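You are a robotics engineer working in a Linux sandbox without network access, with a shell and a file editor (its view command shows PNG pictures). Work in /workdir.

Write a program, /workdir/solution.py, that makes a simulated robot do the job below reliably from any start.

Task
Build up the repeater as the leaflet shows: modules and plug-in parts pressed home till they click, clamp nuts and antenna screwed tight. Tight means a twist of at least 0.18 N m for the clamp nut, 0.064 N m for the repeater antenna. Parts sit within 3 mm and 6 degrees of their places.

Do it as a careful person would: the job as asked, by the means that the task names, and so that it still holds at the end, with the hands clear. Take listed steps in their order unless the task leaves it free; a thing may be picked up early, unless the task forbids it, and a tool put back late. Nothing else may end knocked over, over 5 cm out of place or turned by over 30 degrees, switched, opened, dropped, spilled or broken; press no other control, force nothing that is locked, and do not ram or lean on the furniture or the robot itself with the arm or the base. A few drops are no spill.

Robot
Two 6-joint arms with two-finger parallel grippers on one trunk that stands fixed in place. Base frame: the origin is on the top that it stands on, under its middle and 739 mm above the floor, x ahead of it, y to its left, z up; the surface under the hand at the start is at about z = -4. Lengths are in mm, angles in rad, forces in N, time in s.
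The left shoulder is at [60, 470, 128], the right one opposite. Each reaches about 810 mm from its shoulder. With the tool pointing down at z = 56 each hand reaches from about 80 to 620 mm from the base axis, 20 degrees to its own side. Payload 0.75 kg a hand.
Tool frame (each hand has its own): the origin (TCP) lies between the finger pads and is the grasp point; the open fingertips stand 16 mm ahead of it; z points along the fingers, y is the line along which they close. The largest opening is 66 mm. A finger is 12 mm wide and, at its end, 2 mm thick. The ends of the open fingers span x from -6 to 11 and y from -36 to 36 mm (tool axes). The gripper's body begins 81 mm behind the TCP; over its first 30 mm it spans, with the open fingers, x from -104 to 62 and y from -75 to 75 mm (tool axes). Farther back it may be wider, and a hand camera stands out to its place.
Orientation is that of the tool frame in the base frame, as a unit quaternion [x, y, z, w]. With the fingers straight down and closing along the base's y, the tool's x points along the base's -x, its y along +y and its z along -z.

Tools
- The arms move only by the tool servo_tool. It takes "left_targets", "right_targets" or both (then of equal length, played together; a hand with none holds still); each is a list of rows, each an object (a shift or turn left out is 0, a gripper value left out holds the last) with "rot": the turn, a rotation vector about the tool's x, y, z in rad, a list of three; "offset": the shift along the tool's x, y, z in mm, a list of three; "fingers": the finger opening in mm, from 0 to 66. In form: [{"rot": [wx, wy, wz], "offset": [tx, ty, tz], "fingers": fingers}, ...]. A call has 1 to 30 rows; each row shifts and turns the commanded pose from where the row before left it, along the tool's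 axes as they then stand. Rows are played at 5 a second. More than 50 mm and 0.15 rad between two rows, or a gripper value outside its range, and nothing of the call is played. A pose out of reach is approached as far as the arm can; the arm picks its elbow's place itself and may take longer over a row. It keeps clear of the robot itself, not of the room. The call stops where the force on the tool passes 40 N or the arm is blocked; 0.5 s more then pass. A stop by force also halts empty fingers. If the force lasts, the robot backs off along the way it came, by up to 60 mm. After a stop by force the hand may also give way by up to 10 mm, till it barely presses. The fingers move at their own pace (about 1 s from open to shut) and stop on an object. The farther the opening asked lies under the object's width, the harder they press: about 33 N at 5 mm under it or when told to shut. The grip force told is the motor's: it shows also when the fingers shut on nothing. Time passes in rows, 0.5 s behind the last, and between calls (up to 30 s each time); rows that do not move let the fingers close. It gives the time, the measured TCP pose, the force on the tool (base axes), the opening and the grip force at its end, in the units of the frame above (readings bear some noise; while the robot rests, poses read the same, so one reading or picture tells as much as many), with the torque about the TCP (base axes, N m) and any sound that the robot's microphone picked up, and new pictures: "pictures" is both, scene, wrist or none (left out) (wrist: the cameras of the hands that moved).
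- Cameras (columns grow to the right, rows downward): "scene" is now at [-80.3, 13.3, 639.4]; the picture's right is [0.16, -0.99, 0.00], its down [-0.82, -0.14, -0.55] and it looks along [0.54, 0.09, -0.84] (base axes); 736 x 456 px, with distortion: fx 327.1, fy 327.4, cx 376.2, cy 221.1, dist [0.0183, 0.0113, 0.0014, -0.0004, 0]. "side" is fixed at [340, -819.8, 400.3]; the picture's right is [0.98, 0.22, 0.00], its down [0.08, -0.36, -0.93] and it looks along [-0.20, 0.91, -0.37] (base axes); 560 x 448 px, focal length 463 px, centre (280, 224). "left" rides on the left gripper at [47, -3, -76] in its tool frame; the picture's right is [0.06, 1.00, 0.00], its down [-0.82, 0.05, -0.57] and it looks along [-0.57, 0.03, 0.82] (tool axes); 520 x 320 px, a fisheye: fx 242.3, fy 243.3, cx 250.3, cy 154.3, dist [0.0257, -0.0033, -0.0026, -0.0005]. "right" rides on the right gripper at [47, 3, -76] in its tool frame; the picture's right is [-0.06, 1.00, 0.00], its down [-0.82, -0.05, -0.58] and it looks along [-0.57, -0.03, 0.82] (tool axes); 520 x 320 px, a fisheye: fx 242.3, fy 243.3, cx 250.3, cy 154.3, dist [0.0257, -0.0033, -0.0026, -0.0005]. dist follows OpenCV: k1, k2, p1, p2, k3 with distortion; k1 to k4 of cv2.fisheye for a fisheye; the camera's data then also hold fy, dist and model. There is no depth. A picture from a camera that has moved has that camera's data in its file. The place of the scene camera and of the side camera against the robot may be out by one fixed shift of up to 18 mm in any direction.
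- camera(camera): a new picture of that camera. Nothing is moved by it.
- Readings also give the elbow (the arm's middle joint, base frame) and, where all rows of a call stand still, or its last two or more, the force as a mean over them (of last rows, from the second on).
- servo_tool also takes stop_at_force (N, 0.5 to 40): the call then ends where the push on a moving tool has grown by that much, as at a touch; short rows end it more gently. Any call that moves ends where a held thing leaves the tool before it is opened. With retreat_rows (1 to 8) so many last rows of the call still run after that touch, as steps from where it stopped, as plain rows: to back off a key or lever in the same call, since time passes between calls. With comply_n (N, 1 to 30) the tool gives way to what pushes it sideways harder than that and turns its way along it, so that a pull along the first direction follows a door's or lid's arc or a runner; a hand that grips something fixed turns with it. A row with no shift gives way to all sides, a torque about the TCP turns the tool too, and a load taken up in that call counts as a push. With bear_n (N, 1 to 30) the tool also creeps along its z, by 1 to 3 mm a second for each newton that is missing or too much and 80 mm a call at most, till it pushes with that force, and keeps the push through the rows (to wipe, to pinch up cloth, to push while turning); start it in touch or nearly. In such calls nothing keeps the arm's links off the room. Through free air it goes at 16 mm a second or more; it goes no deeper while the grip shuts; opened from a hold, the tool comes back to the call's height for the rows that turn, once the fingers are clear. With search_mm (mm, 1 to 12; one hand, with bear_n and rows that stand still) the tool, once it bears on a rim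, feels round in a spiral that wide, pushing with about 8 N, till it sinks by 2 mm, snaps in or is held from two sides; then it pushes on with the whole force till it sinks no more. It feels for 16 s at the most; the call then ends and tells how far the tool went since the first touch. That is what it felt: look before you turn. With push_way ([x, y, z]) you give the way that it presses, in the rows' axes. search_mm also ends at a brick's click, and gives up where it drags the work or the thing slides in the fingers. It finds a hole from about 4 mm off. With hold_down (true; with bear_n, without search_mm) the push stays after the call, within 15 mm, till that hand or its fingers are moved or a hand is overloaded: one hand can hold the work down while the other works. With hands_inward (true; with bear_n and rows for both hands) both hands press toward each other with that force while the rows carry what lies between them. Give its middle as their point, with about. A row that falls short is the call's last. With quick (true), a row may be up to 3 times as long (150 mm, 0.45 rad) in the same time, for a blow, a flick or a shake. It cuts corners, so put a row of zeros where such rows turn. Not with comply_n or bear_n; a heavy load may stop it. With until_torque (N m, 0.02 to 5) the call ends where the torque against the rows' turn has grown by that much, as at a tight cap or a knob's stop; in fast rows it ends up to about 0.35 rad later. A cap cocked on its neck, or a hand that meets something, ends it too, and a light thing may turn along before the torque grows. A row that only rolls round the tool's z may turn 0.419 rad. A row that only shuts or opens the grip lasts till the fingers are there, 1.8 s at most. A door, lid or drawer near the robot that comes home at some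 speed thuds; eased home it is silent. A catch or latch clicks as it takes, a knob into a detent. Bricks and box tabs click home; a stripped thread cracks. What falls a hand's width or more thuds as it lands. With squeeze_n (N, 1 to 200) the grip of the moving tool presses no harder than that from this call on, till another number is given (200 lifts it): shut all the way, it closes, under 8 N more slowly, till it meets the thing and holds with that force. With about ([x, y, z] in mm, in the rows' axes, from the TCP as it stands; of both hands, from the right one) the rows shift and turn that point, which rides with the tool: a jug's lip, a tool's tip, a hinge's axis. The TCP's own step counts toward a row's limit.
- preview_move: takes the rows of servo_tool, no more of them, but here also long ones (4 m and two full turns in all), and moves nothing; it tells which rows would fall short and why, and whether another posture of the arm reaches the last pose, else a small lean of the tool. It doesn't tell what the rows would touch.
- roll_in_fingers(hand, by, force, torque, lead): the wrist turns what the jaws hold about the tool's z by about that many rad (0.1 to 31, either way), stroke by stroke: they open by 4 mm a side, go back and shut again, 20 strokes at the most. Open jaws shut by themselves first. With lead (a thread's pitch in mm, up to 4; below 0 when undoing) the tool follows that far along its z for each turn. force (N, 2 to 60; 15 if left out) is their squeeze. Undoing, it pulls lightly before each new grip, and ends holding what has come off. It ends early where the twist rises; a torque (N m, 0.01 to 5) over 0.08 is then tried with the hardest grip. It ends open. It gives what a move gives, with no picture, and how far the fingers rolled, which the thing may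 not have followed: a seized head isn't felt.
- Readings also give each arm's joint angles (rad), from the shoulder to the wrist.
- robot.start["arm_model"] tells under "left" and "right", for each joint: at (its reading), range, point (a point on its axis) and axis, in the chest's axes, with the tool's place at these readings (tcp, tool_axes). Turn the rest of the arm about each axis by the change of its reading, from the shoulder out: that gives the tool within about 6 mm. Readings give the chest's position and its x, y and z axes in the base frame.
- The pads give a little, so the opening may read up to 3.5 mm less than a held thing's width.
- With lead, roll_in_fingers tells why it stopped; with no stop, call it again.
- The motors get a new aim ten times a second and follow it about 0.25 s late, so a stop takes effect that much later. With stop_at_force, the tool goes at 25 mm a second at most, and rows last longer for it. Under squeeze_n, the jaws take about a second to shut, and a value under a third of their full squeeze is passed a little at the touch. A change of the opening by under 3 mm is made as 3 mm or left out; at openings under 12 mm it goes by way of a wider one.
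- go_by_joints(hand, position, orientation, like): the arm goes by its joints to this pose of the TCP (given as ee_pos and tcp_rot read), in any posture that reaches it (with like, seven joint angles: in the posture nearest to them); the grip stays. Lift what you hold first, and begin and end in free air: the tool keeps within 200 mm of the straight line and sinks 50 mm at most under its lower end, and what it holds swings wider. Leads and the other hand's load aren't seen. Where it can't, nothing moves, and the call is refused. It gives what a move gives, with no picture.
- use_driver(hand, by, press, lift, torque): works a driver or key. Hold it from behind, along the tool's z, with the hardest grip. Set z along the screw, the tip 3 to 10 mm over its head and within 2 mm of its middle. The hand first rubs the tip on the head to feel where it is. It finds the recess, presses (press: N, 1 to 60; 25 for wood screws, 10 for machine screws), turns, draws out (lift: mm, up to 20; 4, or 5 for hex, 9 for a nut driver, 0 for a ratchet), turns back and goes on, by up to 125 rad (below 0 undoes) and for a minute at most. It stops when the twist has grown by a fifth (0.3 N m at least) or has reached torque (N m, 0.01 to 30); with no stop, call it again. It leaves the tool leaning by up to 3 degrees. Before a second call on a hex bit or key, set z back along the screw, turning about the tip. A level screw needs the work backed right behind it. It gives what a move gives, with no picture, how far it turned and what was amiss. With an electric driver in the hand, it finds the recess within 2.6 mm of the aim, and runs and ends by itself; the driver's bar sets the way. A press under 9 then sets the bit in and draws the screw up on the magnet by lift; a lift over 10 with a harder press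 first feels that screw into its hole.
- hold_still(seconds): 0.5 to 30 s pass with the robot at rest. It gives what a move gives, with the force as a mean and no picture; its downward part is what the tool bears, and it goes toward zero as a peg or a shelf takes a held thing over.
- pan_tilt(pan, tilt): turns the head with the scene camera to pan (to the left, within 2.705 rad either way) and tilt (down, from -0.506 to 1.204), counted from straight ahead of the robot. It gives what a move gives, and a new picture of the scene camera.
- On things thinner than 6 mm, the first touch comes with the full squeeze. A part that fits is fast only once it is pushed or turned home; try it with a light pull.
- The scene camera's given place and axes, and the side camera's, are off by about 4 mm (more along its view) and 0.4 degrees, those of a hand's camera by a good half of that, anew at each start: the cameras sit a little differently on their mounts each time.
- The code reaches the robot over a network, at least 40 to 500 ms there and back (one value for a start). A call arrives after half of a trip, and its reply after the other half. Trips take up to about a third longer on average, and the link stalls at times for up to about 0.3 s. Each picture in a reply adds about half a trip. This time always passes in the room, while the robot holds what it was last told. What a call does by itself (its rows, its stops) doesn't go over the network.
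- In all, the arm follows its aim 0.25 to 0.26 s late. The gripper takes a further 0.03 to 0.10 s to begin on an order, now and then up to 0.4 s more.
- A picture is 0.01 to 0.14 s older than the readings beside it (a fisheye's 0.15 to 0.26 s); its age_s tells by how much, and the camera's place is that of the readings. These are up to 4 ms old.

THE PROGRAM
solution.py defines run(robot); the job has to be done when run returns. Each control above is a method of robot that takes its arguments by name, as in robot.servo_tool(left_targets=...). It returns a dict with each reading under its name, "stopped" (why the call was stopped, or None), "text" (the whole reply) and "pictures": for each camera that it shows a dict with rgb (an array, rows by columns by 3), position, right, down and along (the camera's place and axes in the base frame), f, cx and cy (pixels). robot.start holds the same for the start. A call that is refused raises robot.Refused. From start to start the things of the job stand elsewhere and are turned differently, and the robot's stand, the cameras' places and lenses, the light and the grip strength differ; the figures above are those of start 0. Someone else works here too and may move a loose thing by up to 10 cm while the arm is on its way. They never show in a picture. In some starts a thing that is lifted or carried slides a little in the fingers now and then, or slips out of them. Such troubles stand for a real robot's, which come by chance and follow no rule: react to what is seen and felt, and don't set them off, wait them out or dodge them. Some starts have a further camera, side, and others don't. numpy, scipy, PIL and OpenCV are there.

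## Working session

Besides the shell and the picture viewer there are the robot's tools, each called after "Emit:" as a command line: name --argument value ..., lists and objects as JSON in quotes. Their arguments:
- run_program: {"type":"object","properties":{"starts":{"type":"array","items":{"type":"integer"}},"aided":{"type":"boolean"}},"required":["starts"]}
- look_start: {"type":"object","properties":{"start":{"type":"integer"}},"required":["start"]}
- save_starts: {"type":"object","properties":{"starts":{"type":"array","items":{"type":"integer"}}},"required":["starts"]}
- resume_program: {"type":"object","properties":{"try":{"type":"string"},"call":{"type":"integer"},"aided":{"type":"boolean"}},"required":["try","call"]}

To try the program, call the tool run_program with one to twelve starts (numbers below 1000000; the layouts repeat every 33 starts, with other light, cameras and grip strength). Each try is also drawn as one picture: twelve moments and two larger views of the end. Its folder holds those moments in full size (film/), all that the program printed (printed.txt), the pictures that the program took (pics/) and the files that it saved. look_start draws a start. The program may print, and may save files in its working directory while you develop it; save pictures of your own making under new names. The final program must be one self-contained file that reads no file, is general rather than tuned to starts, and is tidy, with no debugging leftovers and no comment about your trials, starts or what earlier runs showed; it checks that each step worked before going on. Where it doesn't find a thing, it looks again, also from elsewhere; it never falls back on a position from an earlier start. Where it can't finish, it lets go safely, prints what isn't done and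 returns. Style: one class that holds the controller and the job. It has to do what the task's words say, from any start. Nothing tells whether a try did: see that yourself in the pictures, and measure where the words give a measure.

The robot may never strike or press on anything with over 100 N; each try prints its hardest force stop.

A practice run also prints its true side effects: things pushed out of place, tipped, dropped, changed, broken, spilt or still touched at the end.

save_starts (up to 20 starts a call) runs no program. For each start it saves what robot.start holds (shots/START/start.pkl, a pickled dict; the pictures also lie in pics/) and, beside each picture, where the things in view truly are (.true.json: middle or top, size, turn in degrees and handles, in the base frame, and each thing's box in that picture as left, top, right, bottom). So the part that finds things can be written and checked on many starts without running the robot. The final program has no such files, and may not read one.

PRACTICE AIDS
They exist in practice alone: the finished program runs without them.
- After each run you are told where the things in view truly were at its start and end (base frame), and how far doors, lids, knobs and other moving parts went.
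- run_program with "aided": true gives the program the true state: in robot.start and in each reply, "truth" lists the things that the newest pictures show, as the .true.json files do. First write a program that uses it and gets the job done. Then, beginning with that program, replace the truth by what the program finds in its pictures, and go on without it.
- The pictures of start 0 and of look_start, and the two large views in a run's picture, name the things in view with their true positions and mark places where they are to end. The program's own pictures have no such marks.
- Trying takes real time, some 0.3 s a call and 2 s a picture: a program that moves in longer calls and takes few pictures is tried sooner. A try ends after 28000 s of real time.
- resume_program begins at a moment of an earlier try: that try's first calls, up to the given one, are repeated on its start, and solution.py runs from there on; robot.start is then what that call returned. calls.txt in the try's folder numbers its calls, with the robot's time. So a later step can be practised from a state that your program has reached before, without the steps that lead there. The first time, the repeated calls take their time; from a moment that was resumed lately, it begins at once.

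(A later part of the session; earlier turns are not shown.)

```bash
cd /workdir && wc -l src/* solution.py && cat dev/x1.py
```

```text
    15 src/p0_head.py
    84 src/p1_geometry.py
   126 src/p2_arm.py
   367 src/p3_vision.py
    60 src/p4_things.py
   166 src/p5_kit.py
   246 src/p5b_find.py
   344 src/p6_class.py
   138 src/p6b_search.py
   120 src/p7_plan.py
   289 src/p8_handle.py
   101 src/p9_job.py
  2175 solution.py
  4231 total
RESUME=None
```

```bash
cd /workdir && cat dev/spy.py && cat dev/build.py && ls runs | tail -20 && df -h . | tail -1
```

```text
# ---- dev instrumentation
exec(open('/workdir/dev/tools.py').read())
SPY=Record(job=None,n=0,f=None,ctx='')
def say(*a): SPY.job.robot.say(*[np.round(x,1) if isinstance(x,np.ndarray) and x.size>2 else x for x in a])
def keep(tag,**k):
    if SPY.f is None:SPY.f=open('spy.pkl','wb');os.makedirs('ov',exist_ok=True)
    j=SPY.job;pickle.dump((tag,j.robot.n,dict(k,parts=[(p.pose,p.seated) for p in j.parts],state=j.state)),SPY.f);SPY.f.flush()
def overlay(tag,sights):
    os.makedirs('ov',exist_ok=True);cv2.imwrite(f'ov/{SPY.job.robot.n:04d}_{tag.replace(" ","_")}.jpg',draw(sights,2,text=f'{os.getcwd().split("start")[-1]}#{SPY.job.robot.n} {tag}'),[1,80])
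def B(p,T=None): return place(inverse(SPY.job.bench()),place(p.pose if T is None else T,p.middle)).round()
def _wrap():
    global refit,recognise,fit,find_grip
    r0,c0,f0,h0=refit,recognise,fit,find_grip
    D=lambda part,a,b:step_of(inverse(a@shift(*part.middle))@b@shift(*part.middle))*U
    def fit(*a,**k):
        r=f0(*a,**k);SPY.fit=r;return r
    def refit(views,part,pose,spread,hiders=(),tries=2):
        r=r0(views,part,pose,spread,hiders,tries);who=sys._getframe(1).f_code.co_name;view=views[-1]
        if who not in('<genexpr>','<listcomp>','best_of','recognise','find_grip','check_neighbours','find_seat'):
            say(f' {who} {r.share:.2f}/{r.sought.sum():.0f}',D(part,pose,r.pose) if who=='pick' else step_of(inverse(SPY.job.chassis()@part.seat)@r.pose)*U)
            overlay(who,[sight_of(view,part.model,r.pose,hiders=hiders)]);keep(who,view=slim(view),name=part.name,pose=pose,out=r.pose,spread=spread)
        elif who=='find_seat' and r.share<.7:say(f' host {r.share:.2f}/{r.sought.sum():.0f}',D(part,pose,r.pose))
        elif who=='check_neighbours' and r.share<.55 and r.sought[0]>20:say(f' neighbour {part.name} {r.share:.2f}/{r.sought.sum():.0f}')
        return r
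    def find_grip(view,part,tool,grips,expected):
        r,sl=h0(view,part,tool,grips,expected);grip=grips[-1];d=D(part,tool@grip,r.pose);say(f' {"SLID" if sl else "grip"} {r.share:.2f}/{r.sought.sum():.0f}',d)
        overlay('grip',[sight_of(view,part.model,r.pose)]);keep('grip',view=slim(view),name=part.name,tool=tool,grip=grip,expected=expected,out=r.pose);return r,sl
    def recognise(views,part,feet,reach,hiders=(),guesses=()):
        r=c0(views,part,feet,reach,hiders,guesses);view=views[-1]
        if sys._getframe(1).f_code.co_name=='inspect':
            say(f' inspect {part.name} {view.hand} {r.belief:.2f}',r.sure,B(part,r.pose),r.pose[2,:3],r.shares.round(2).tolist());overlay('rec',[sight_of(view,part.model,r.pose,hiders=hiders)])
            keep('rec',view=slim(view),looks=len(views),name=part.name,feet=feet,reach=reach,out=r.pose,guesses=guesses)
        else:SPY.tried.setdefault(part.name,[]).append(r)
        return r
    J=RepeaterJob;g0=J.register
    def register(s,view,*a,**k):
        p=view.pose;ok=g0(s,view,*a,**k);r=SPY.fit
        say(' register',ok if r.sought.sum()>70 else 'True-few',r.shares.round(2).tolist(),r.sought.round().tolist(),difference(view.pose,p)*U,s.state[28:]*([1,1,57.3]*2));return ok
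    J.register=register
    s0=J.search
    def search(s,parts,views):
        SPY.tried={};keep('search',views=[slim(v) for v in views],name=[p.name for p in parts],a=[p.ruled_out for p in parts]);old=[p.pose for p in parts];s0(s,parts,views)
        for p,o in zip(parts,old):
            if len(parts)==1 or o is None or p.pose is None or norm(B(p)-B(p,o))>15:say(' found' if len(parts)>1 else 'SEARCH',p.name,None if p.pose is None else B(p),' '.join(f'{r.belief:.2f}'[1:]+'*'*(r.pose is p.pose) for r in SPY.tried.get(p.name,[])))
    J.search=search
    p0=J.plan
    def plan(s,part,*a,**k):
        snapshot(s);m=p0(s,part,*a,**k)
        if m is None:return say('NOPLAN',part.name)
        tl=lambda T:np.degrees(np.arccos(-T[2,2]))*np.sign(T[2,0]+1e-6);end=s.chassis()@part.seat@m.twin if m.stop is None else m.stop
        say(f'PLAN {part.name} {m.hand} w{m.width:.0f} c{m.cost:.1f} g{part.grasps.costs[m.index]:.1f} {tl(part.pose@m.grasp):.0f}>{tl(end@m.grasp):.0f}','seat' if m.stop is None else B(part,m.stop));return m
    J.plan=plan
    def tell(name):
        f=getattr(J,name)
        def g(s,*a,**k):
            say('CALL',name);r=f(s,*a,**k)
            if name=='plan_drag':say(' way',r.hand,r.way,r.pose[2,:3])
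            return r
        setattr(J,name,g)
    for name in('plan_drag','lay_down','survey'):tell(name)
    f1=J.fingers
    def fingers(s,hand,w,**k):
        T=s.tool(hand);f1(s,hand,w,**k)
        if sys._getframe(1).f_code.co_name!='stroke':say(f' fingers {w:.0f} ->',s.opening(hand),'off',difference(T,tool_at(hand,s.goals[hand]))[:3],'moved',difference(s.tool(hand),T)[:3],s.reading[hand+'_grasp_force'])
    J.fingers=fingers
    m0=J.landing
    def landing(s,part,hand,rim):
        m=m0(s,part,hand,rim);L=sys._getframe(1).f_locals
        say('miss',step_of(inverse(m.seat)@s.tool(hand)@s.grip)*U,F(s,hand),'IN' if m.entered else 'out','aim',L['aim'].round(1),'lag',(s.lag(hand)[:3]@m.seat[:3,:3]));return m
    J.landing=landing
    l0=J.glide
    def glide(s,hand,pose,*a,**k):
        l0(s,hand,pose,*a,**k);f=sys._getframe(1)
        if f.f_code.co_name=='push_home':say(' push' if s.held else ' press',hand,k['push'],difference(s.tool(hand),f.f_locals['pose'])[:3],F(s,hand))
        if f.f_code.co_name=='drag':say(' drag',s.lag(hand)[:3],F(s,hand))
    J.glide=glide
    t0=J.settle
    def settle(s,hand):
        if norm(s.lag(hand)[:3])>2.5:say(' settle',s.lag(hand)[:3],F(s,hand))
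        t0(s,hand)
    J.settle=settle
    i0=J.attempt
    def attempt(s,what,step,*a):
        snapshot(s);say('BEGIN',what);r=i0(s,what,step,*a);say('DONE' if r else 'GAVE UP',what)
        return r
    J.attempt=attempt
    k0=J.stroke
    def stroke(s,part,hand,pose,angle,*a,**k):
        r=k0(s,part,hand,pose,angle,*a,**k);say(f' stroke {angle} {k.get("until_torque",0):.2f}',r,SPY.roll[-2]);return r
    J.stroke=stroke;k1=J.roll;SPY.roll=[]
    def roll(s,hand,angle,**k):
        q=s.joints(hand)[5];g=tool_at(hand,s.goals[hand]);k1(s,hand,angle,**k);SPY.roll.append(f'{s.joints(hand)[5]-q:.2f} {difference(s.tool(hand),g)[:3].round(1)} {F(s,hand)} {s.reading[hand+"_wrist_torque"][2]} {s.opening(hand)} {s.reading[hand+"_grasp_force"]}')
    J.roll=roll
_wrap()
def F(j,h): return np.array(j.reading.get(h+'_mean force') or j.reading[h+'_contact_force'])
def snapshot(j):
    d={k:v for k,v in vars(j).items() if k not in('robot','reading','parts','held','views')};d['parts']=[{k:v for k,v in vars(p).items() if k in('pose','seated','trace')} for p in j.parts]
    d['held']=[p is j.held for p in j.parts];os.makedirs('snap',exist_ok=True);pickle.dump(d,open(f'snap/{j.robot.n}.pkl','wb'))
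def print(*a,**k):
    import builtins
    if 'file' in k:return builtins.print(*a,**k)
    t=' '.join(map(str,a));e=sys.exc_info()[1]
    if e is not None:
        t=t.split(', attempt')[0]+' '+str(e).split('): ')[-1][:42]
        if not isinstance(e,RuntimeError):say('CRASH',traceback.format_exc());t='CRASH '+t
    say('MISHAP' if e else 'PRINT',t);builtins.print(f'#{SPY.job.robot.n}',t)
def run(robot):
    robot=Rec(robot);j=SPY.job=RepeaterJob(robot)
    if not RESUME:return j.build()
    restore(j,RESUME)
    for p in j.parts:
        if not p.seated and (not j.attempt(p.name,j.install,p) or p.name==UNTIL):break
    j.attempt('withdrawing',j.withdraw)
RESUME=UNTIL=None
# build.py [tail.py]: writes solution.py = src/* (+ a dev tail)
import glob,sys
def text(): return ''.join(open(f).read() for f in sorted(glob.glob('/workdir/src/p*.py')))
if __name__=='__main__':
    t=text()
    for f in sys.argv[1:]: t+='\n\n'+open(f).read()
    compile(t,'solution.py','exec');open('/workdir/solution.py','w').write(t);print(len(t.split('\n')),'lines')
020_start142
020_start157
020_start160
021_start1
021_start2
021_start3
022_start199
022_start201
022_start202
022_start204
022_start207
022_start208
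022_start209
022_start210
022_start223
023_start202
024_start202
025_start202
026_start202
027_start210
/dev/vda        252G  7.9G   74G  10% /
```

```bash
cd /workdir && cat src/p0_head.py src/p1_geometry.py src/p2_arm.py src/p4_things.py src/p5_kit.py
```

```text
"""Builds up the repeater as its leaflet shows.

Every thing is found by fitting the edges of a model of it to the pictures.
The same fits calibrate the arms and tell how a part sits in the fingers.
Lengths are in mm, angles in rad, forces in N; poses are 4 x 4 matrices.
"""
import itertools
from types import SimpleNamespace as Record

import cv2
import numpy as np
from scipy import ndimage
from scipy.sparse import csgraph
from scipy.spatial.transform import Rotation


# ---------------------------------------------------------------- geometry

DEG = np.pi / 180
EX, EY, EZ = np.eye(3)


def unit(v):
    return v / (np.linalg.norm(v, axis=-1, keepdims=True) + 1e-12)


def dot(a, b):
    return (a * b).sum(-1)


def norm(v):
    return np.linalg.norm(v, axis=-1)


def wrap(angle, period=2 * np.pi):
    return (angle + period / 2) % period - period / 2


def shift(x=0.0, y=0.0, z=0.0):
    """A pose, or an array of them, that is shifted and not turned."""
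    pose = np.zeros(np.broadcast(x, y, z).shape + (4, 4)) + np.eye(4)
    pose[..., 0, 3], pose[..., 1, 3], pose[..., 2, 3] = x, y, z
    return pose


def turn(axis, angle):
    """A pose, or an array of them, that is turned about the axis "x", "y" or "z"."""
    i, j = {"x": (1, 2), "y": (2, 0), "z": (0, 1)}[axis]
    pose = np.zeros(np.shape(angle) + (4, 4)) + np.eye(4)
    pose[..., i, i] = pose[..., j, j] = np.cos(angle)
    pose[..., j, i], pose[..., i, j] = np.sin(angle), -np.sin(angle)
    return pose


def pose_of(position, axes):
    pose = np.eye(4)
    pose[:3, :3], pose[:3, 3] = axes, position
    return pose


def inverse(pose):
    return np.linalg.inv(pose)


def motion(step):
    """The pose for a shift and a rotation vector, six numbers in all."""
    return pose_of(step[:3], cv2.Rodrigues(np.array(step[3:6], float))[0])


def step_of(pose):
    """The inverse of motion()."""
    return np.r_[pose[:3, 3], Rotation.from_matrix(pose[:3, :3]).as_rotvec()]


def nudged(pose, step):
    """The pose shifted and turned about its own origin, in the outer axes."""
    return pose_of(pose[:3, 3] + step[:3], motion(step)[:3, :3] @ pose[:3, :3])


def difference(pose, origin):
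    """The step for which nudged(origin, step) is the pose."""
    return step_of(pose_of(pose[:3, 3] - origin[:3, 3], pose[:3, :3] @ origin[:3, :3].T))


def between(start, end, stride, swing=0.1):
    """Poses on the straight way from one pose to another, without the first."""
    step = difference(end, start)
    count = int(max(norm(step[:3]) / stride, norm(step[3:]) / swing)) + 1
    return np.array([nudged(start, step * (k + 1) / count) for k in range(count)])


def place(pose, points):
    """Points of a frame, or of each of an array of frames, in the outer frame."""
    offset = pose[..., :3, 3] if np.ndim(points) == 1 else pose[..., None, :3, 3]
    return np.asarray(points) @ np.swapaxes(pose[..., :3, :3], -1, -2) + offset


def heading(vector):
    return np.arctan2(vector[..., 1], vector[..., 0])

# ---------------------------------------------------------------- the arms

SHOULDERS = {"left": np.array([60, 470, 128.0]), "right": np.array([60, -470, 128.0])}
HANDS = list(SHOULDERS)
ELBOW_OFFSET, UPPER_ARM, FOREARM, HAND_LENGTH = 59.55, 300.0, 300.0, 199.75
JOINTS_LOW = np.array([-2.2, -1.5, 0.42, -2.95, 0.3, -2.97])
JOINTS_HIGH = np.array([2.2, 1.17, 2.85, 2.95, 2.15, 2.97])
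# With the elbow straighter than this, the hand may truly be far from where it is read.
STRETCHED = 0.7
PARKED = np.array([0, -0.85, 1.9, 0, 1.7, 0])
STIFFNESS = np.array([100, 245, 335, 91, 205, 20]) * 1e3
# A joint trails its aim by this much, and by a share of its sag.
FRICTION, FRICTION_SHARE = np.array([2.2, 3.3, 3.2, 1.5, 2.7, 2.5]) * 1e-3, 0.53


def arm_frames(hand, joints):
    """The poses of the upper arm, the forearm and the tool."""
    q = np.moveaxis(joints, -1, 0)
    upper = shift(*SHOULDERS[hand]) @ turn("z", q[0]) @ turn("y", q[1])
    fore = upper @ shift(ELBOW_OFFSET, 0, UPPER_ARM) @ turn("y", q[2] - np.pi / 2)
    wrist = fore @ shift(FOREARM) @ turn("x", q[3]) @ turn("y", q[4]) @ turn("x", q[5])
    return upper, fore, wrist @ shift(HAND_LENGTH) @ turn("y", np.pi / 2)


def tool_at(hand, joints):
    return arm_frames(hand, joints)[2]


def joints_for(hand, pose):
    """The joint angles for tool poses; the elbow is out of its range where they are too far."""
    axes = (pose @ turn("y", -np.pi / 2))[..., :3, :3]
    wrist = pose[..., :3, 3] - HAND_LENGTH * axes[..., 0] - SHOULDERS[hand]
    out, up, span, link = norm(wrist[..., :2]), wrist[..., 2], norm(wrist), np.hypot(ELBOW_OFFSET, UPPER_ARM)
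    lean = np.arctan2(out, up) - np.arccos(np.clip((link ** 2 + span ** 2 - FOREARM ** 2) / (2 * link * span), -1, 1))
    bend = np.arctan2(out - link * np.sin(lean), up - link * np.cos(lean)) % (2 * np.pi)
    shoulder = lean - np.arctan2(ELBOW_OFFSET, UPPER_ARM)
    m = (turn("y", np.pi / 2 - bend) @ turn("z", -heading(wrist)))[..., :3, :3] @ axes
    return np.stack([heading(wrist), shoulder, bend - shoulder, np.arctan2(m[..., 1, 0], -m[..., 2, 0]),
                     np.arccos(np.clip(m[..., 0, 0], -1, 1)), np.arctan2(m[..., 0, 1], m[..., 0, 2])], -1)


def leaned(hand, pose):
    """The tool pose, leaned about the fingertips as little as brings it well within reach."""
    pivot = shift(*place(pose, FINGER_TIP)) @ turn("z", heading(pose[:3, 3] - SHOULDERS[hand]))
    poses = pivot @ turn("y", -np.arange(0, 0.4, 0.004)) @ inverse(pivot) @ pose
    return poses[np.argmax(joints_for(hand, poses)[:, 2] > STRETCHED)]


def sag_of(hand, joints, push):
    """How far the soft joints give under the arm's weight, while the fingertips push down with a force."""
    _, fore, tool = arm_frames(hand, joints + 1e-5 * np.eye(7, 6))
    energy = 12.2 * fore[:, 2, 3] + 2660 * fore[:, 2, 0] + 580 * tool[:, 2, 2] - push * place(tool, FINGER_TIP)[:, 2]
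    return (energy[6] - energy[:6]) / 1e-5 / STIFFNESS


def joint_room(joints):
    """How far the joint that is nearest to the end of its range is from it."""
    return np.minimum(joints - JOINTS_LOW, JOINTS_HIGH - joints).min(-1)


def stretch(joints):
    return np.maximum(STRETCHED - joints[..., 2], 0)


def rows_for(change):
    """How many rows a change of the joint angles takes."""
    change = abs(change)
    return np.maximum.reduce([change.sum(-1) / 0.19, change.max(-1) / 0.11, change[..., :3].sum(-1) / 0.09])


def joint_path(start, end):
    """Joint angles from start to end, without the first, in steps that make one row each."""
    return np.linspace(start, end, int(rows_for(end - start)) + 2)[1:]


# Cross-sections of a finger: z, least x, greatest x, and its inner and outer face beyond the opening.
FINGER = np.array([(-75, -25, 24, 7, 21), (-50, -25, 28, 6.5, 21), (-40, -21.5, 23, 5.5, 20),
                   (-14, -12, 16.5, 3, 13), (16.4, -1.1, 8.6, 0, 2.3)])
HAND_CAMERA = np.array([47, 0, -76])
FINGER_TIP, PAD = np.array([3.75, 0, 16.4]), np.array([3.5, 0, 11])
# Balls (x, y, z, radius) that hold the gripper's body, its cameras and the forearm, with room to spare.
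HAND_BALLS = np.array([(x, y, -97, 24) for x in (-12, 12) for y in (-64, -32, 0, 32, 64)]
                      + [(50, 0, -89, 20), (-84, -10, -112, 34), (-84, 10, -112, 34), (-40, -22, -122, 30),
                         (-40, 22, -122, 30), (0, 0, -135, 42), (0, 0, -168, 42), (0, 0, -200, 45)])
FOREARM_BALLS = np.array([(x, 0, 0, 48) for x in range(0, 280, 45)])


def finger_corners(width, levels):
    """The corners of both fingers' cross-sections, by finger, level and corner."""
    low, high, inner, outer = (np.interp(levels, FINGER[:, 0], FINGER[:, k]) for k in range(1, 5))
    return np.array([[np.c_[x, side * (width / 2 + y), levels] for x in (low, high) for y in (inner, outer)]
                     for side in (-1, 1)]).swapaxes(1, 2)


def finger_balls(width):
    corners = finger_corners(width, np.array([16.4, 12, 7, 1, -6, -14, -22, -31, -40, -50, -62, -75]))
    points = np.concatenate([corners, corners[:, :, 1::2].mean(2, keepdims=True)], 2).reshape(-1, 3)
    return np.c_[points, (16.4 - points[:, 2]) * 0.04]


def balls_at(pose, balls):
    centres = place(pose, balls[:, :3])
    return np.concatenate([centres, 0 * centres[..., :1] + balls[:, 3:]], -1)


def clearance(balls, bodies, cap=30.0):
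    """For each set of balls its least distance, up to the cap, from the (model, pose) bodies."""
    flat = balls.reshape(-1, 4)
    gaps = np.full(len(flat), cap)
    if not len(flat):
        return np.zeros(balls.shape[:-2])
    low, high = (flat[:, :3] - flat[:, 3:] - cap).T.copy(), (flat[:, :3] + flat[:, 3:] + cap).T.copy()
    least, most = low.min(1), high.max(1)
    for shape, pose in bodies:
        for box in shape.boxes:
            middle, half = place(pose, (box[0] + box[1]) / 2), (box[1] - box[0]) / 2
            reach = abs(pose[:3, :3]) @ half
            if (least > middle + reach).any() or (most < middle - reach).any():
                continue
            near = np.flatnonzero(low[2] < middle[2] + reach[2])
            for k in (0, 1):
                near = near[(low[k, near] < middle[k] + reach[k]) & (high[k, near] > middle[k] - reach[k])]
            out = abs((flat[near, :3] - middle) @ pose[:3, :3]) - half
            gaps[near] = np.minimum(gaps[near], norm(np.maximum(out, 0)) + np.minimum(out.max(1), 0) - flat[near, 3])
    return gaps.reshape(balls.shape[:-1]).min(-1)

# ---------------------------------------------------------------- the bench and the kit
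# The bench's frame and the chassis's lie on the table under the chassis: x to the right, y to the rear.

def at(x, y, z):
    return np.array([x, y, z], float)


BAYS = {"red": -78, "blue": -26, "green": 26, "yellow": 78}
BAY_FLOOR, CHASSIS_TOP, MODULE_TOP, STUD_TOP = 12.0, 40.0, 72.0, 88.3
POST_X, POST_Y, BAR_REST = 116.0, 46.0, 12.0
SOCKET = at(117.8, -50.1, 50.5)
TRAY_AT = at(300, 10, 18)


def chassis_model():
    pieces = [solid((-136, y - 7, 0), (136, y + 7, CHASSIS_TOP - 0.6)) for y in (-68.5, 67.5)]
    ribs = np.r_[-136, np.add.outer(list(BAYS.values()), (-16.8, 16.8)).ravel(), 136]
    pieces += [solid((a, -75, 0), (b, 75, CHASSIS_TOP - 0.6)) for a, b in ribs.reshape(-1, 2)]
    for paint, x in BAYS.items():
        pieces += [oblong(at(x, -0.9, CHASSIS_TOP - 0.5), 33.7, 122.1, "dark"), oblong(at(x, 0, 13), 8.5, 60.5, "light"),
                   oblong(at(x, -75.6, 32.5), 32.4, 9.1, paint, up=EZ)]
    for x in (-POST_X, POST_X):
        pieces += [disc(at(x, POST_Y, MODULE_TOP + 0.3), 14.1, "light"),
                   solid((x - 6, POST_Y - 6, 0), (x + 6, POST_Y + 6, MODULE_TOP)),
                   solid((x - 2.3, POST_Y - 2.3, 0), (x + 2.3, POST_Y + 2.3, STUD_TOP))]
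    return model(*pieces, disc(SOCKET, 18.2, "light"), solid(SOCKET - (8, 8, 12), SOCKET + (8, 8, 0)),
                 solid(SOCKET - (2.5, 2.5, 0), SOCKET + (2.5, 2.5, 9)), solid((-136, -75, 0), (136, 75, BAY_FLOOR - 0.5)))


def tray_model():
    pieces = [oblong(TRAY_AT, 240, 209.8, "light"), solid(TRAY_AT - (120, 105, 18), TRAY_AT + (120, 105, 0))]
    pieces += [disc(TRAY_AT + (x + dx, -80.1, 0), 6.7, "dark") for x in (-90, -30, 30) for dx in (-17, 17)]
    pieces += [oblong(TRAY_AT + (x, -27, 0), 14.1, 7, "dark") for x in (-90, -30, 30, 90)]
    return model(*pieces, *(oblong(TRAY_AT + (x, 26, 0), 22.2, 5, "dark") for x in (-90, -30)))


def fingers_model(width):
    """The edges of the fingers that their own camera sees against what lies behind."""
    edges = []
    for ends in ([(14.84, 15, -14), (8.58, 2.53, 16.37)], [(8.58, 0, 16.37), (-1.09, 0, 16.38)],
                 [(-1.09, 0, 16.38), (-17.57, 4.48, -30)]):
        ends = np.array(ends) + width / 2 * EY
        edges += [strokes(*pair, 0 * EX, 0 * EX, "dark", spacing=1.5) for pair in (ends, ends[::-1] * (1, -1, 1))]
    return Record(edges=np.vstack(edges), screens=[])


CHASSIS, TRAY = chassis_model(), tray_model()
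BAR_PAD = model(solid((-88, -16, -BAR_REST), (88, 16, -1)))
TABLE = model(solid((-1500, -1500, -100), (1500, 1500, 0)))
ROOM = model(solid((-800, -900, 0), (-600, 500, 900)), solid((-800, 362, 0), (1500, 600, 900)))
OTHER_KIT = model(solid((485, -48, 0), (730, 92, 22)), solid((485, -85, 15), (730, 115, 50)),
                  solid((640, -90, 0), (730, 110, 90)), solid((715, -150, 0), (1400, 400, 330)))
LEAFLET = model(solid((-215, 0, -120), (215, 300, 0)))
LEAFLET_AT = shift(0, 152, 0) @ turn("x", 56 * DEG)
STAND = model(solid((-50, -50, 0), (50, 50, 60)), solid((-25, -58, 0), (25, 58, 45)), solid((-58, -25, 0), (58, 25, 45)),
              solid((-200, -30, 0), (28, 30, 200)), solid((-250, -60, 200), (0, 60, 720)),
              *(solid((-200, y - 106, -20), (x, y + 106, z)) for y in (-470, 470) for x, z in ((60, 80), (176, 20))))
ARM_BASE = model(*(solid((-x, -y, -20), (x, y, z)) for x, y, z in ((104, 43, 80), (43, 104, 80), (58, 24, 200), (24, 58, 200))))
ARM_BASES = [(ARM_BASE, shift(*shoulder[:2]) @ turn("z", angle)) for shoulder in SHOULDERS.values() for angle in (0, np.pi / 4)]


def pinches(frame, width, points, angles, depths, final=True, cost=0.0):
    """Grasps that close along a frame's y, come from its z turned by an angle, and reach a depth past a point.

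    Each row holds the tool's pose in the part's frame, the width, a cost and whether the part can be
    seated from it. Earlier points and depths are preferred.
    """
    rows = []
    for (i, point), angle, (k, depth), flip in itertools.product(enumerate(points), angles, enumerate(depths), (0, np.pi)):
        pose = shift(*point) @ frame @ turn("y", np.pi + angle * DEG) @ turn("z", flip) @ shift(*(depth * EZ - FINGER_TIP))
        rows.append(np.r_[pose.ravel(), width, cost + 0.35 * i + 0.3 * k, final])
    return np.array(rows)


def fits_hand(shape, rows):
    """Which grasps keep the hand off the part, and the fingertips too when it stands off."""
    poses, body = rows[:, :16].reshape(-1, 4, 4), [(shape, np.eye(4))]
    return ((clearance(balls_at(poses, HAND_BALLS), body) > 8)
            & (clearance(balls_at(poses, finger_balls(rows[0, 16] + 4)), body) > 1)
            & (clearance(balls_at(poses @ shift(z=-STANDOFF), finger_balls(0)), body) > 6))


STANDOFF = 48.0
ACROSS_X, ACROSS_Y, ACROSS_Z = turn("z", np.pi / 2), np.eye(4), turn("x", np.pi / 2)
UPRIGHT, UPSIDE_DOWN = np.eye(4), turn("x", np.pi)
ON_BACK, ON_FRONT = turn("x", -np.pi / 2), turn("x", np.pi / 2)
ON_LEFT, ON_RIGHT = turn("y", -np.pi / 2), turn("y", np.pi / 2)


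# By kind: how proud of its seat a part stands till it is made fast, how far it may tilt there,
# and from which side, in its own frame, a camera best sees how it lies.
KINDS = {"module": (11, 0.06, (1, 1.3, 1)), "bar": (2, 0.05, (0.3, 0.5, 1)), "nut": (6, 0.15, (0.4, 0.4, 1)),
         "link": (2, 0.2, (0.5, 1, 0.5)), "fuse": (4.5, 0.4, (0.5, 1, 0.5)), "crystal": (2, 0.25, (0.5, 1, 0.5)),
         "knob": (2, 0.2, (0.5, 0.5, 1)), "key": (4, 0.15, (0.5, 1, 0.7)), "antenna": (3.5, 0.1, (1, 1, 1))}
FLAT_PLUGS = ("link", "fuse", "crystal", "key")
PLUGS = (*FLAT_PLUGS, "knob")


def part_of(name, kind, paint, shape, seat, depth, grasps, rests, turns, spots=()):
    """A part of the kit: its seat in the chassis's frame, how deep it goes in, and in how many turns it looks alike."""
    low, high = np.min(shape.boxes, (0, 1)), np.max(shape.boxes, (0, 1))
    corners = np.array(list(itertools.product(*zip(low, high))))
    skin = np.array(list(itertools.product(*(np.linspace(a, b, int((b - a) / 16) + 2) for a, b in zip(low, high)))))
    middle, grasps = (low + high) / 2, np.vstack([rows[fits_hand(shape, rows)] for rows in grasps])
    slant = np.arccos(unit(place(grasps[:, :16].reshape(-1, 4, 4), HAND_CAMERA))[:, 2]) / DEG
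    views = 0.04 * np.maximum(abs(slant - 34) - 16, 0) + 5 * (slant > 55)
    proud, tilt, side = KINDS[kind]
    return Record(
        proud=proud, tilt=tilt, sides=np.array(list(itertools.product((-1, 1), repeat=3))) * side,
        lift=75.0 if kind == "module" else 40.0,
        name=name, kind=kind, paint=paint, model=shape, seat=shift(*seat), depth=depth, spots=np.reshape(spots, (-1, 7)),
        middle=middle, size=high - low, top=high[2], balls=np.c_[skin, np.zeros(len(skin))],
        rests=[shift(z=-place(rest, corners - middle)[:, 2].min()) @ rest @ shift(*-middle) for rest in rests],
        twins=turn("z", np.arange(turns) * 2 * np.pi / turns),
        grasps=Record(poses=grasps[:, :16].reshape(-1, 4, 4), widths=grasps[:, 16], costs=grasps[:, 17],
                      final=grasps[:, 18] > 0, views=views),
        stands=[], holder=None, pose=None, trace=None, seated=False, ruled_out=[])


def module(name, paint, slot):
    body = block(32, 119.3, 2.5, 59.9, paint, 0.9)
    body.edges = body.edges[body.edges[:, 8] > -0.5]
    at_foot = body.edges[:, 11] < -0.5
    body.edges[at_foot, 9:12] = -body.edges[at_foot, 6:9]
    body.boxes = solid((-16, -60, 0), (16, 60, 60)).boxes
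    pieces = [body, oblong(at(0, 32.7, 60), 24.8, 6.3, "dark"), oblong(at(0, -60, 46.1), 29.8, 9.3, "light", up=EZ)]
    pieces += [disc(at(x, -60, z), 4, "light", EZ) for x in (-11, 11) for z in (34.1, 55)]
    pieces += [oblong(at(16 * side, 0, 30), 70.2, 30.3, "light", side * EY, EZ) for side in (-1, 1)]
    pieces += [disc(at(x, LINK_Y, 60), 5.3, "dark") for x in (-9, 9) if abs(BAYS[paint] + x) < 80]
    pieces += [oblong(at(0, FRONT_Y, 60), *slot, "dark"),
               rod(4.3, (60, 70), "light", y=REAR_Y) if paint == "green" else oblong(at(0, REAR_Y, 60), *slot, "dark")]
    spots = [(x, 60 * side, z, 0, side, 0, side) for x in (-8, -4, 0, 4, 8) for z in (44, 48) for side in (-1, 1)]
    spots += [(x, y, 30 + 30 * side, 0, 0, side, side) for x in (-8, 8) for y in (-38, -25, 0, 25, 42) for side in (-1, 1)]
    grasps = [pinches(ACROSS_X, 32, [(0, 0, 42), (0, -18, 42), (0, 18, 42)], range(-180, 180, 10), [3]),
              pinches(ACROSS_Z, 60, [(0, -4, 30), (0, -30, 30), (0, 34, 30)], range(0, 360, 10), [3, -4], final=False)]
    return part_of(name, "module", paint, model(*pieces), (BAYS[paint], -0.3, BAY_FLOOR), 25.3, grasps,
                   [ON_LEFT, ON_RIGHT, UPRIGHT, UPSIDE_DOWN, ON_BACK, ON_FRONT], 1, spots)


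def plug(name, kind, paint, shape, x, y, body, depth):
    """A flat plug-in part; its frame lies under the middle of its body."""
    width, thickness, height = body
    span = height if kind == "link" else height + depth
    grasps = [pinches(ACROSS_X, width, [(0, 0, height - d) for d in (11, 8.5, 6)], np.arange(-135, 136, 7.5), [4, 2, 0]),
              pinches(ACROSS_Y, thickness, [(0, 0, height - 12)], range(-60, 61, 15), [0], cost=0.3),
              pinches(ACROSS_Z, span, [(0, 0, height - span / 2)], range(0, 360, 15), [3, 1], final=False, cost=1.5)]
    part = part_of(name, kind, paint, shape, (x, y, MODULE_TOP), depth, grasps, [ON_BACK, ON_LEFT, UPSIDE_DOWN], 2)
    part.rests, part.stands = part.rests[:1], part.rests[1:] + [UPRIGHT]
    return part


def on_faces(thickness, z, width, height, paint):
    """Print or trim on both faces of a flat part."""
    return [oblong(at(0, side * thickness / 2, z), width, height, paint, -side * EX, EZ) for side in (-1, 1)]


def link(name, paint, x):
    shape = model(weighted(block(43.8, 11.7, 0, 19.8, paint, 2.3), 0.5 if paint == "dark" else 1),
                  *(weighted(rod(4.2, (-9.7, 0), "gold", x), 1.5) for x in (-17, 17)),
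                  *on_faces(12.1, 11, 20, 6.4, "dark" if paint == "light" else "light"))
    return plug(name, "link", paint, shape, x, LINK_Y, (44, 12, 20), 10)


def fuse(name, y):
    shape = model(block(25.8, 9, 0, 19.9, "beige", 1), block(20.3, 3.7, -8, 1.5, "light", 1.5))
    return plug(name, "fuse", "beige", shape, BAYS["red"], y, (26, 9, 20), 8)


def crystal(name, paint, bay, y):
    shape = model(block(19.5, 10.3, -0.5, 23.4, paint, 2.5), *on_faces(11.4, 1, 20.7, 2.9, "light"),
                  block(12, 5.7, -8.4, 1, "gold", 1.5), solid((-10, -5.5, 0), (10, 5.5, 2)))
    return plug(name, "crystal", paint, shape, BAYS[bay], y, (20, 11, 24), 8)


def plan_key():
    shape = model(block(18, 9.2, 0, 34.2, "red", 2.5), block(12, 5.7, -8.4, 1, "gold", 1.5))
    part = plug("plan key", "key", "red", shape, BAYS["green"], FRONT_Y, (18, 9, 34), 8)
    part.holder = TRAY_AT + (90, -80, 0)
    return part


def knob():
    grasps = [pinches(ACROSS_X, 20, [(0, 0, 9)], np.arange(-180, 180, 7.5), [4, 1])]
    return part_of("squelch knob", "knob", "dark", model(rod(19.1, (0, 17), "dark")), (BAYS["green"], REAR_Y, MODULE_TOP), 10,
                   grasps, [UPRIGHT, UPSIDE_DOWN, ON_BACK], 24)


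def nut(name, x):
    shape = model(disc(at(0, 0, 14), 24.9, "any"), disc(at(0, 0, 14), 6, "dark"), disc(at(0, 0, 4), 24.9, "any", -EY),
                  disc(at(0, 0, 0), 13, "any", -EY), disc(at(0, 0, 0), 6, "dark", -EY),
                  solid((-12.5, -12.5, 4), (12.5, 12.5, 14)), solid((-6, -6, 0), (6, 6, 4)))
    grasps = [pinches(ACROSS_X, 25, [(0, 0, 9)], np.arange(-180, 180, 7.5), [3.5, 2, 0])]
    return part_of(name, "nut", "light", shape, (x, POST_Y, MODULE_TOP + 10), STUD_TOP - MODULE_TOP - 10, grasps,
                   [UPRIGHT, UPSIDE_DOWN, ON_BACK], 24)


def antenna():
    shape = model(rod((15.8, 15, 12.5, 11.7), (0, 24, 38, 84), "dark"))
    grasps = [pinches(ACROSS_X, 12, [(0, 0, 60), (0, 0, 45)], range(-75, 76, 15), [3])]
    part = part_of("antenna", "antenna", "dark", shape, SOCKET, 3.5, grasps, [ON_BACK], 24)
    part.stands = [shift(z=-12), *shift(z=-12) @ turn("z", np.arange(0, 360, 60) * DEG) @ turn("x", 0.11)]
    part.holder = TRAY_AT + (90, 80, 0)
    return part


def clamp_bar():
    shape = model(oblong(at(0, 0, 10), 255.5, 15.4, "light"), solid((-128, -8, 0), (128, 8, 10)),
                  *(disc(at(x, 0, 10), 6.6, "dark") for x in (-POST_X, POST_X)))
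    grasps = [pinches(ACROSS_Y, 16, [(0, 0, 5), (-15, 0, 5), (15, 0, 5)], range(-30, 31, 10), [2.5, 1])]
    return part_of("clamp bar", "bar", "light", shape, (0, POST_Y, MODULE_TOP), STUD_TOP - MODULE_TOP, grasps, [UPRIGHT], 2)


LINK_Y, FRONT_Y, REAR_Y = -48, -16, 14


def kit():
    """The parts in the leaflet's order."""
    return [module("power module", "red", (21.4, 4.5)), module("receiver module", "blue", (12.7, 6.1)),
            module("control module", "green", (12.7, 6.1)), module("transmitter module", "yellow", (12.7, 6.1)),
            clamp_bar(), nut("left clamp nut", -POST_X), nut("right clamp nut", POST_X),
            link("orange link", "orange", -52), link("white link", "light", 0), link("black link", "dark", 52),
            fuse("rear fuse", REAR_Y), fuse("front fuse", FRONT_Y),
            crystal("teal crystal", "teal", "blue", REAR_Y), crystal("purple crystal", "purple", "blue", FRONT_Y),
            crystal("brown crystal", "brown", "yellow", REAR_Y), crystal("pink crystal", "pink", "yellow", FRONT_Y),
            knob(), plan_key(), antenna()]
```

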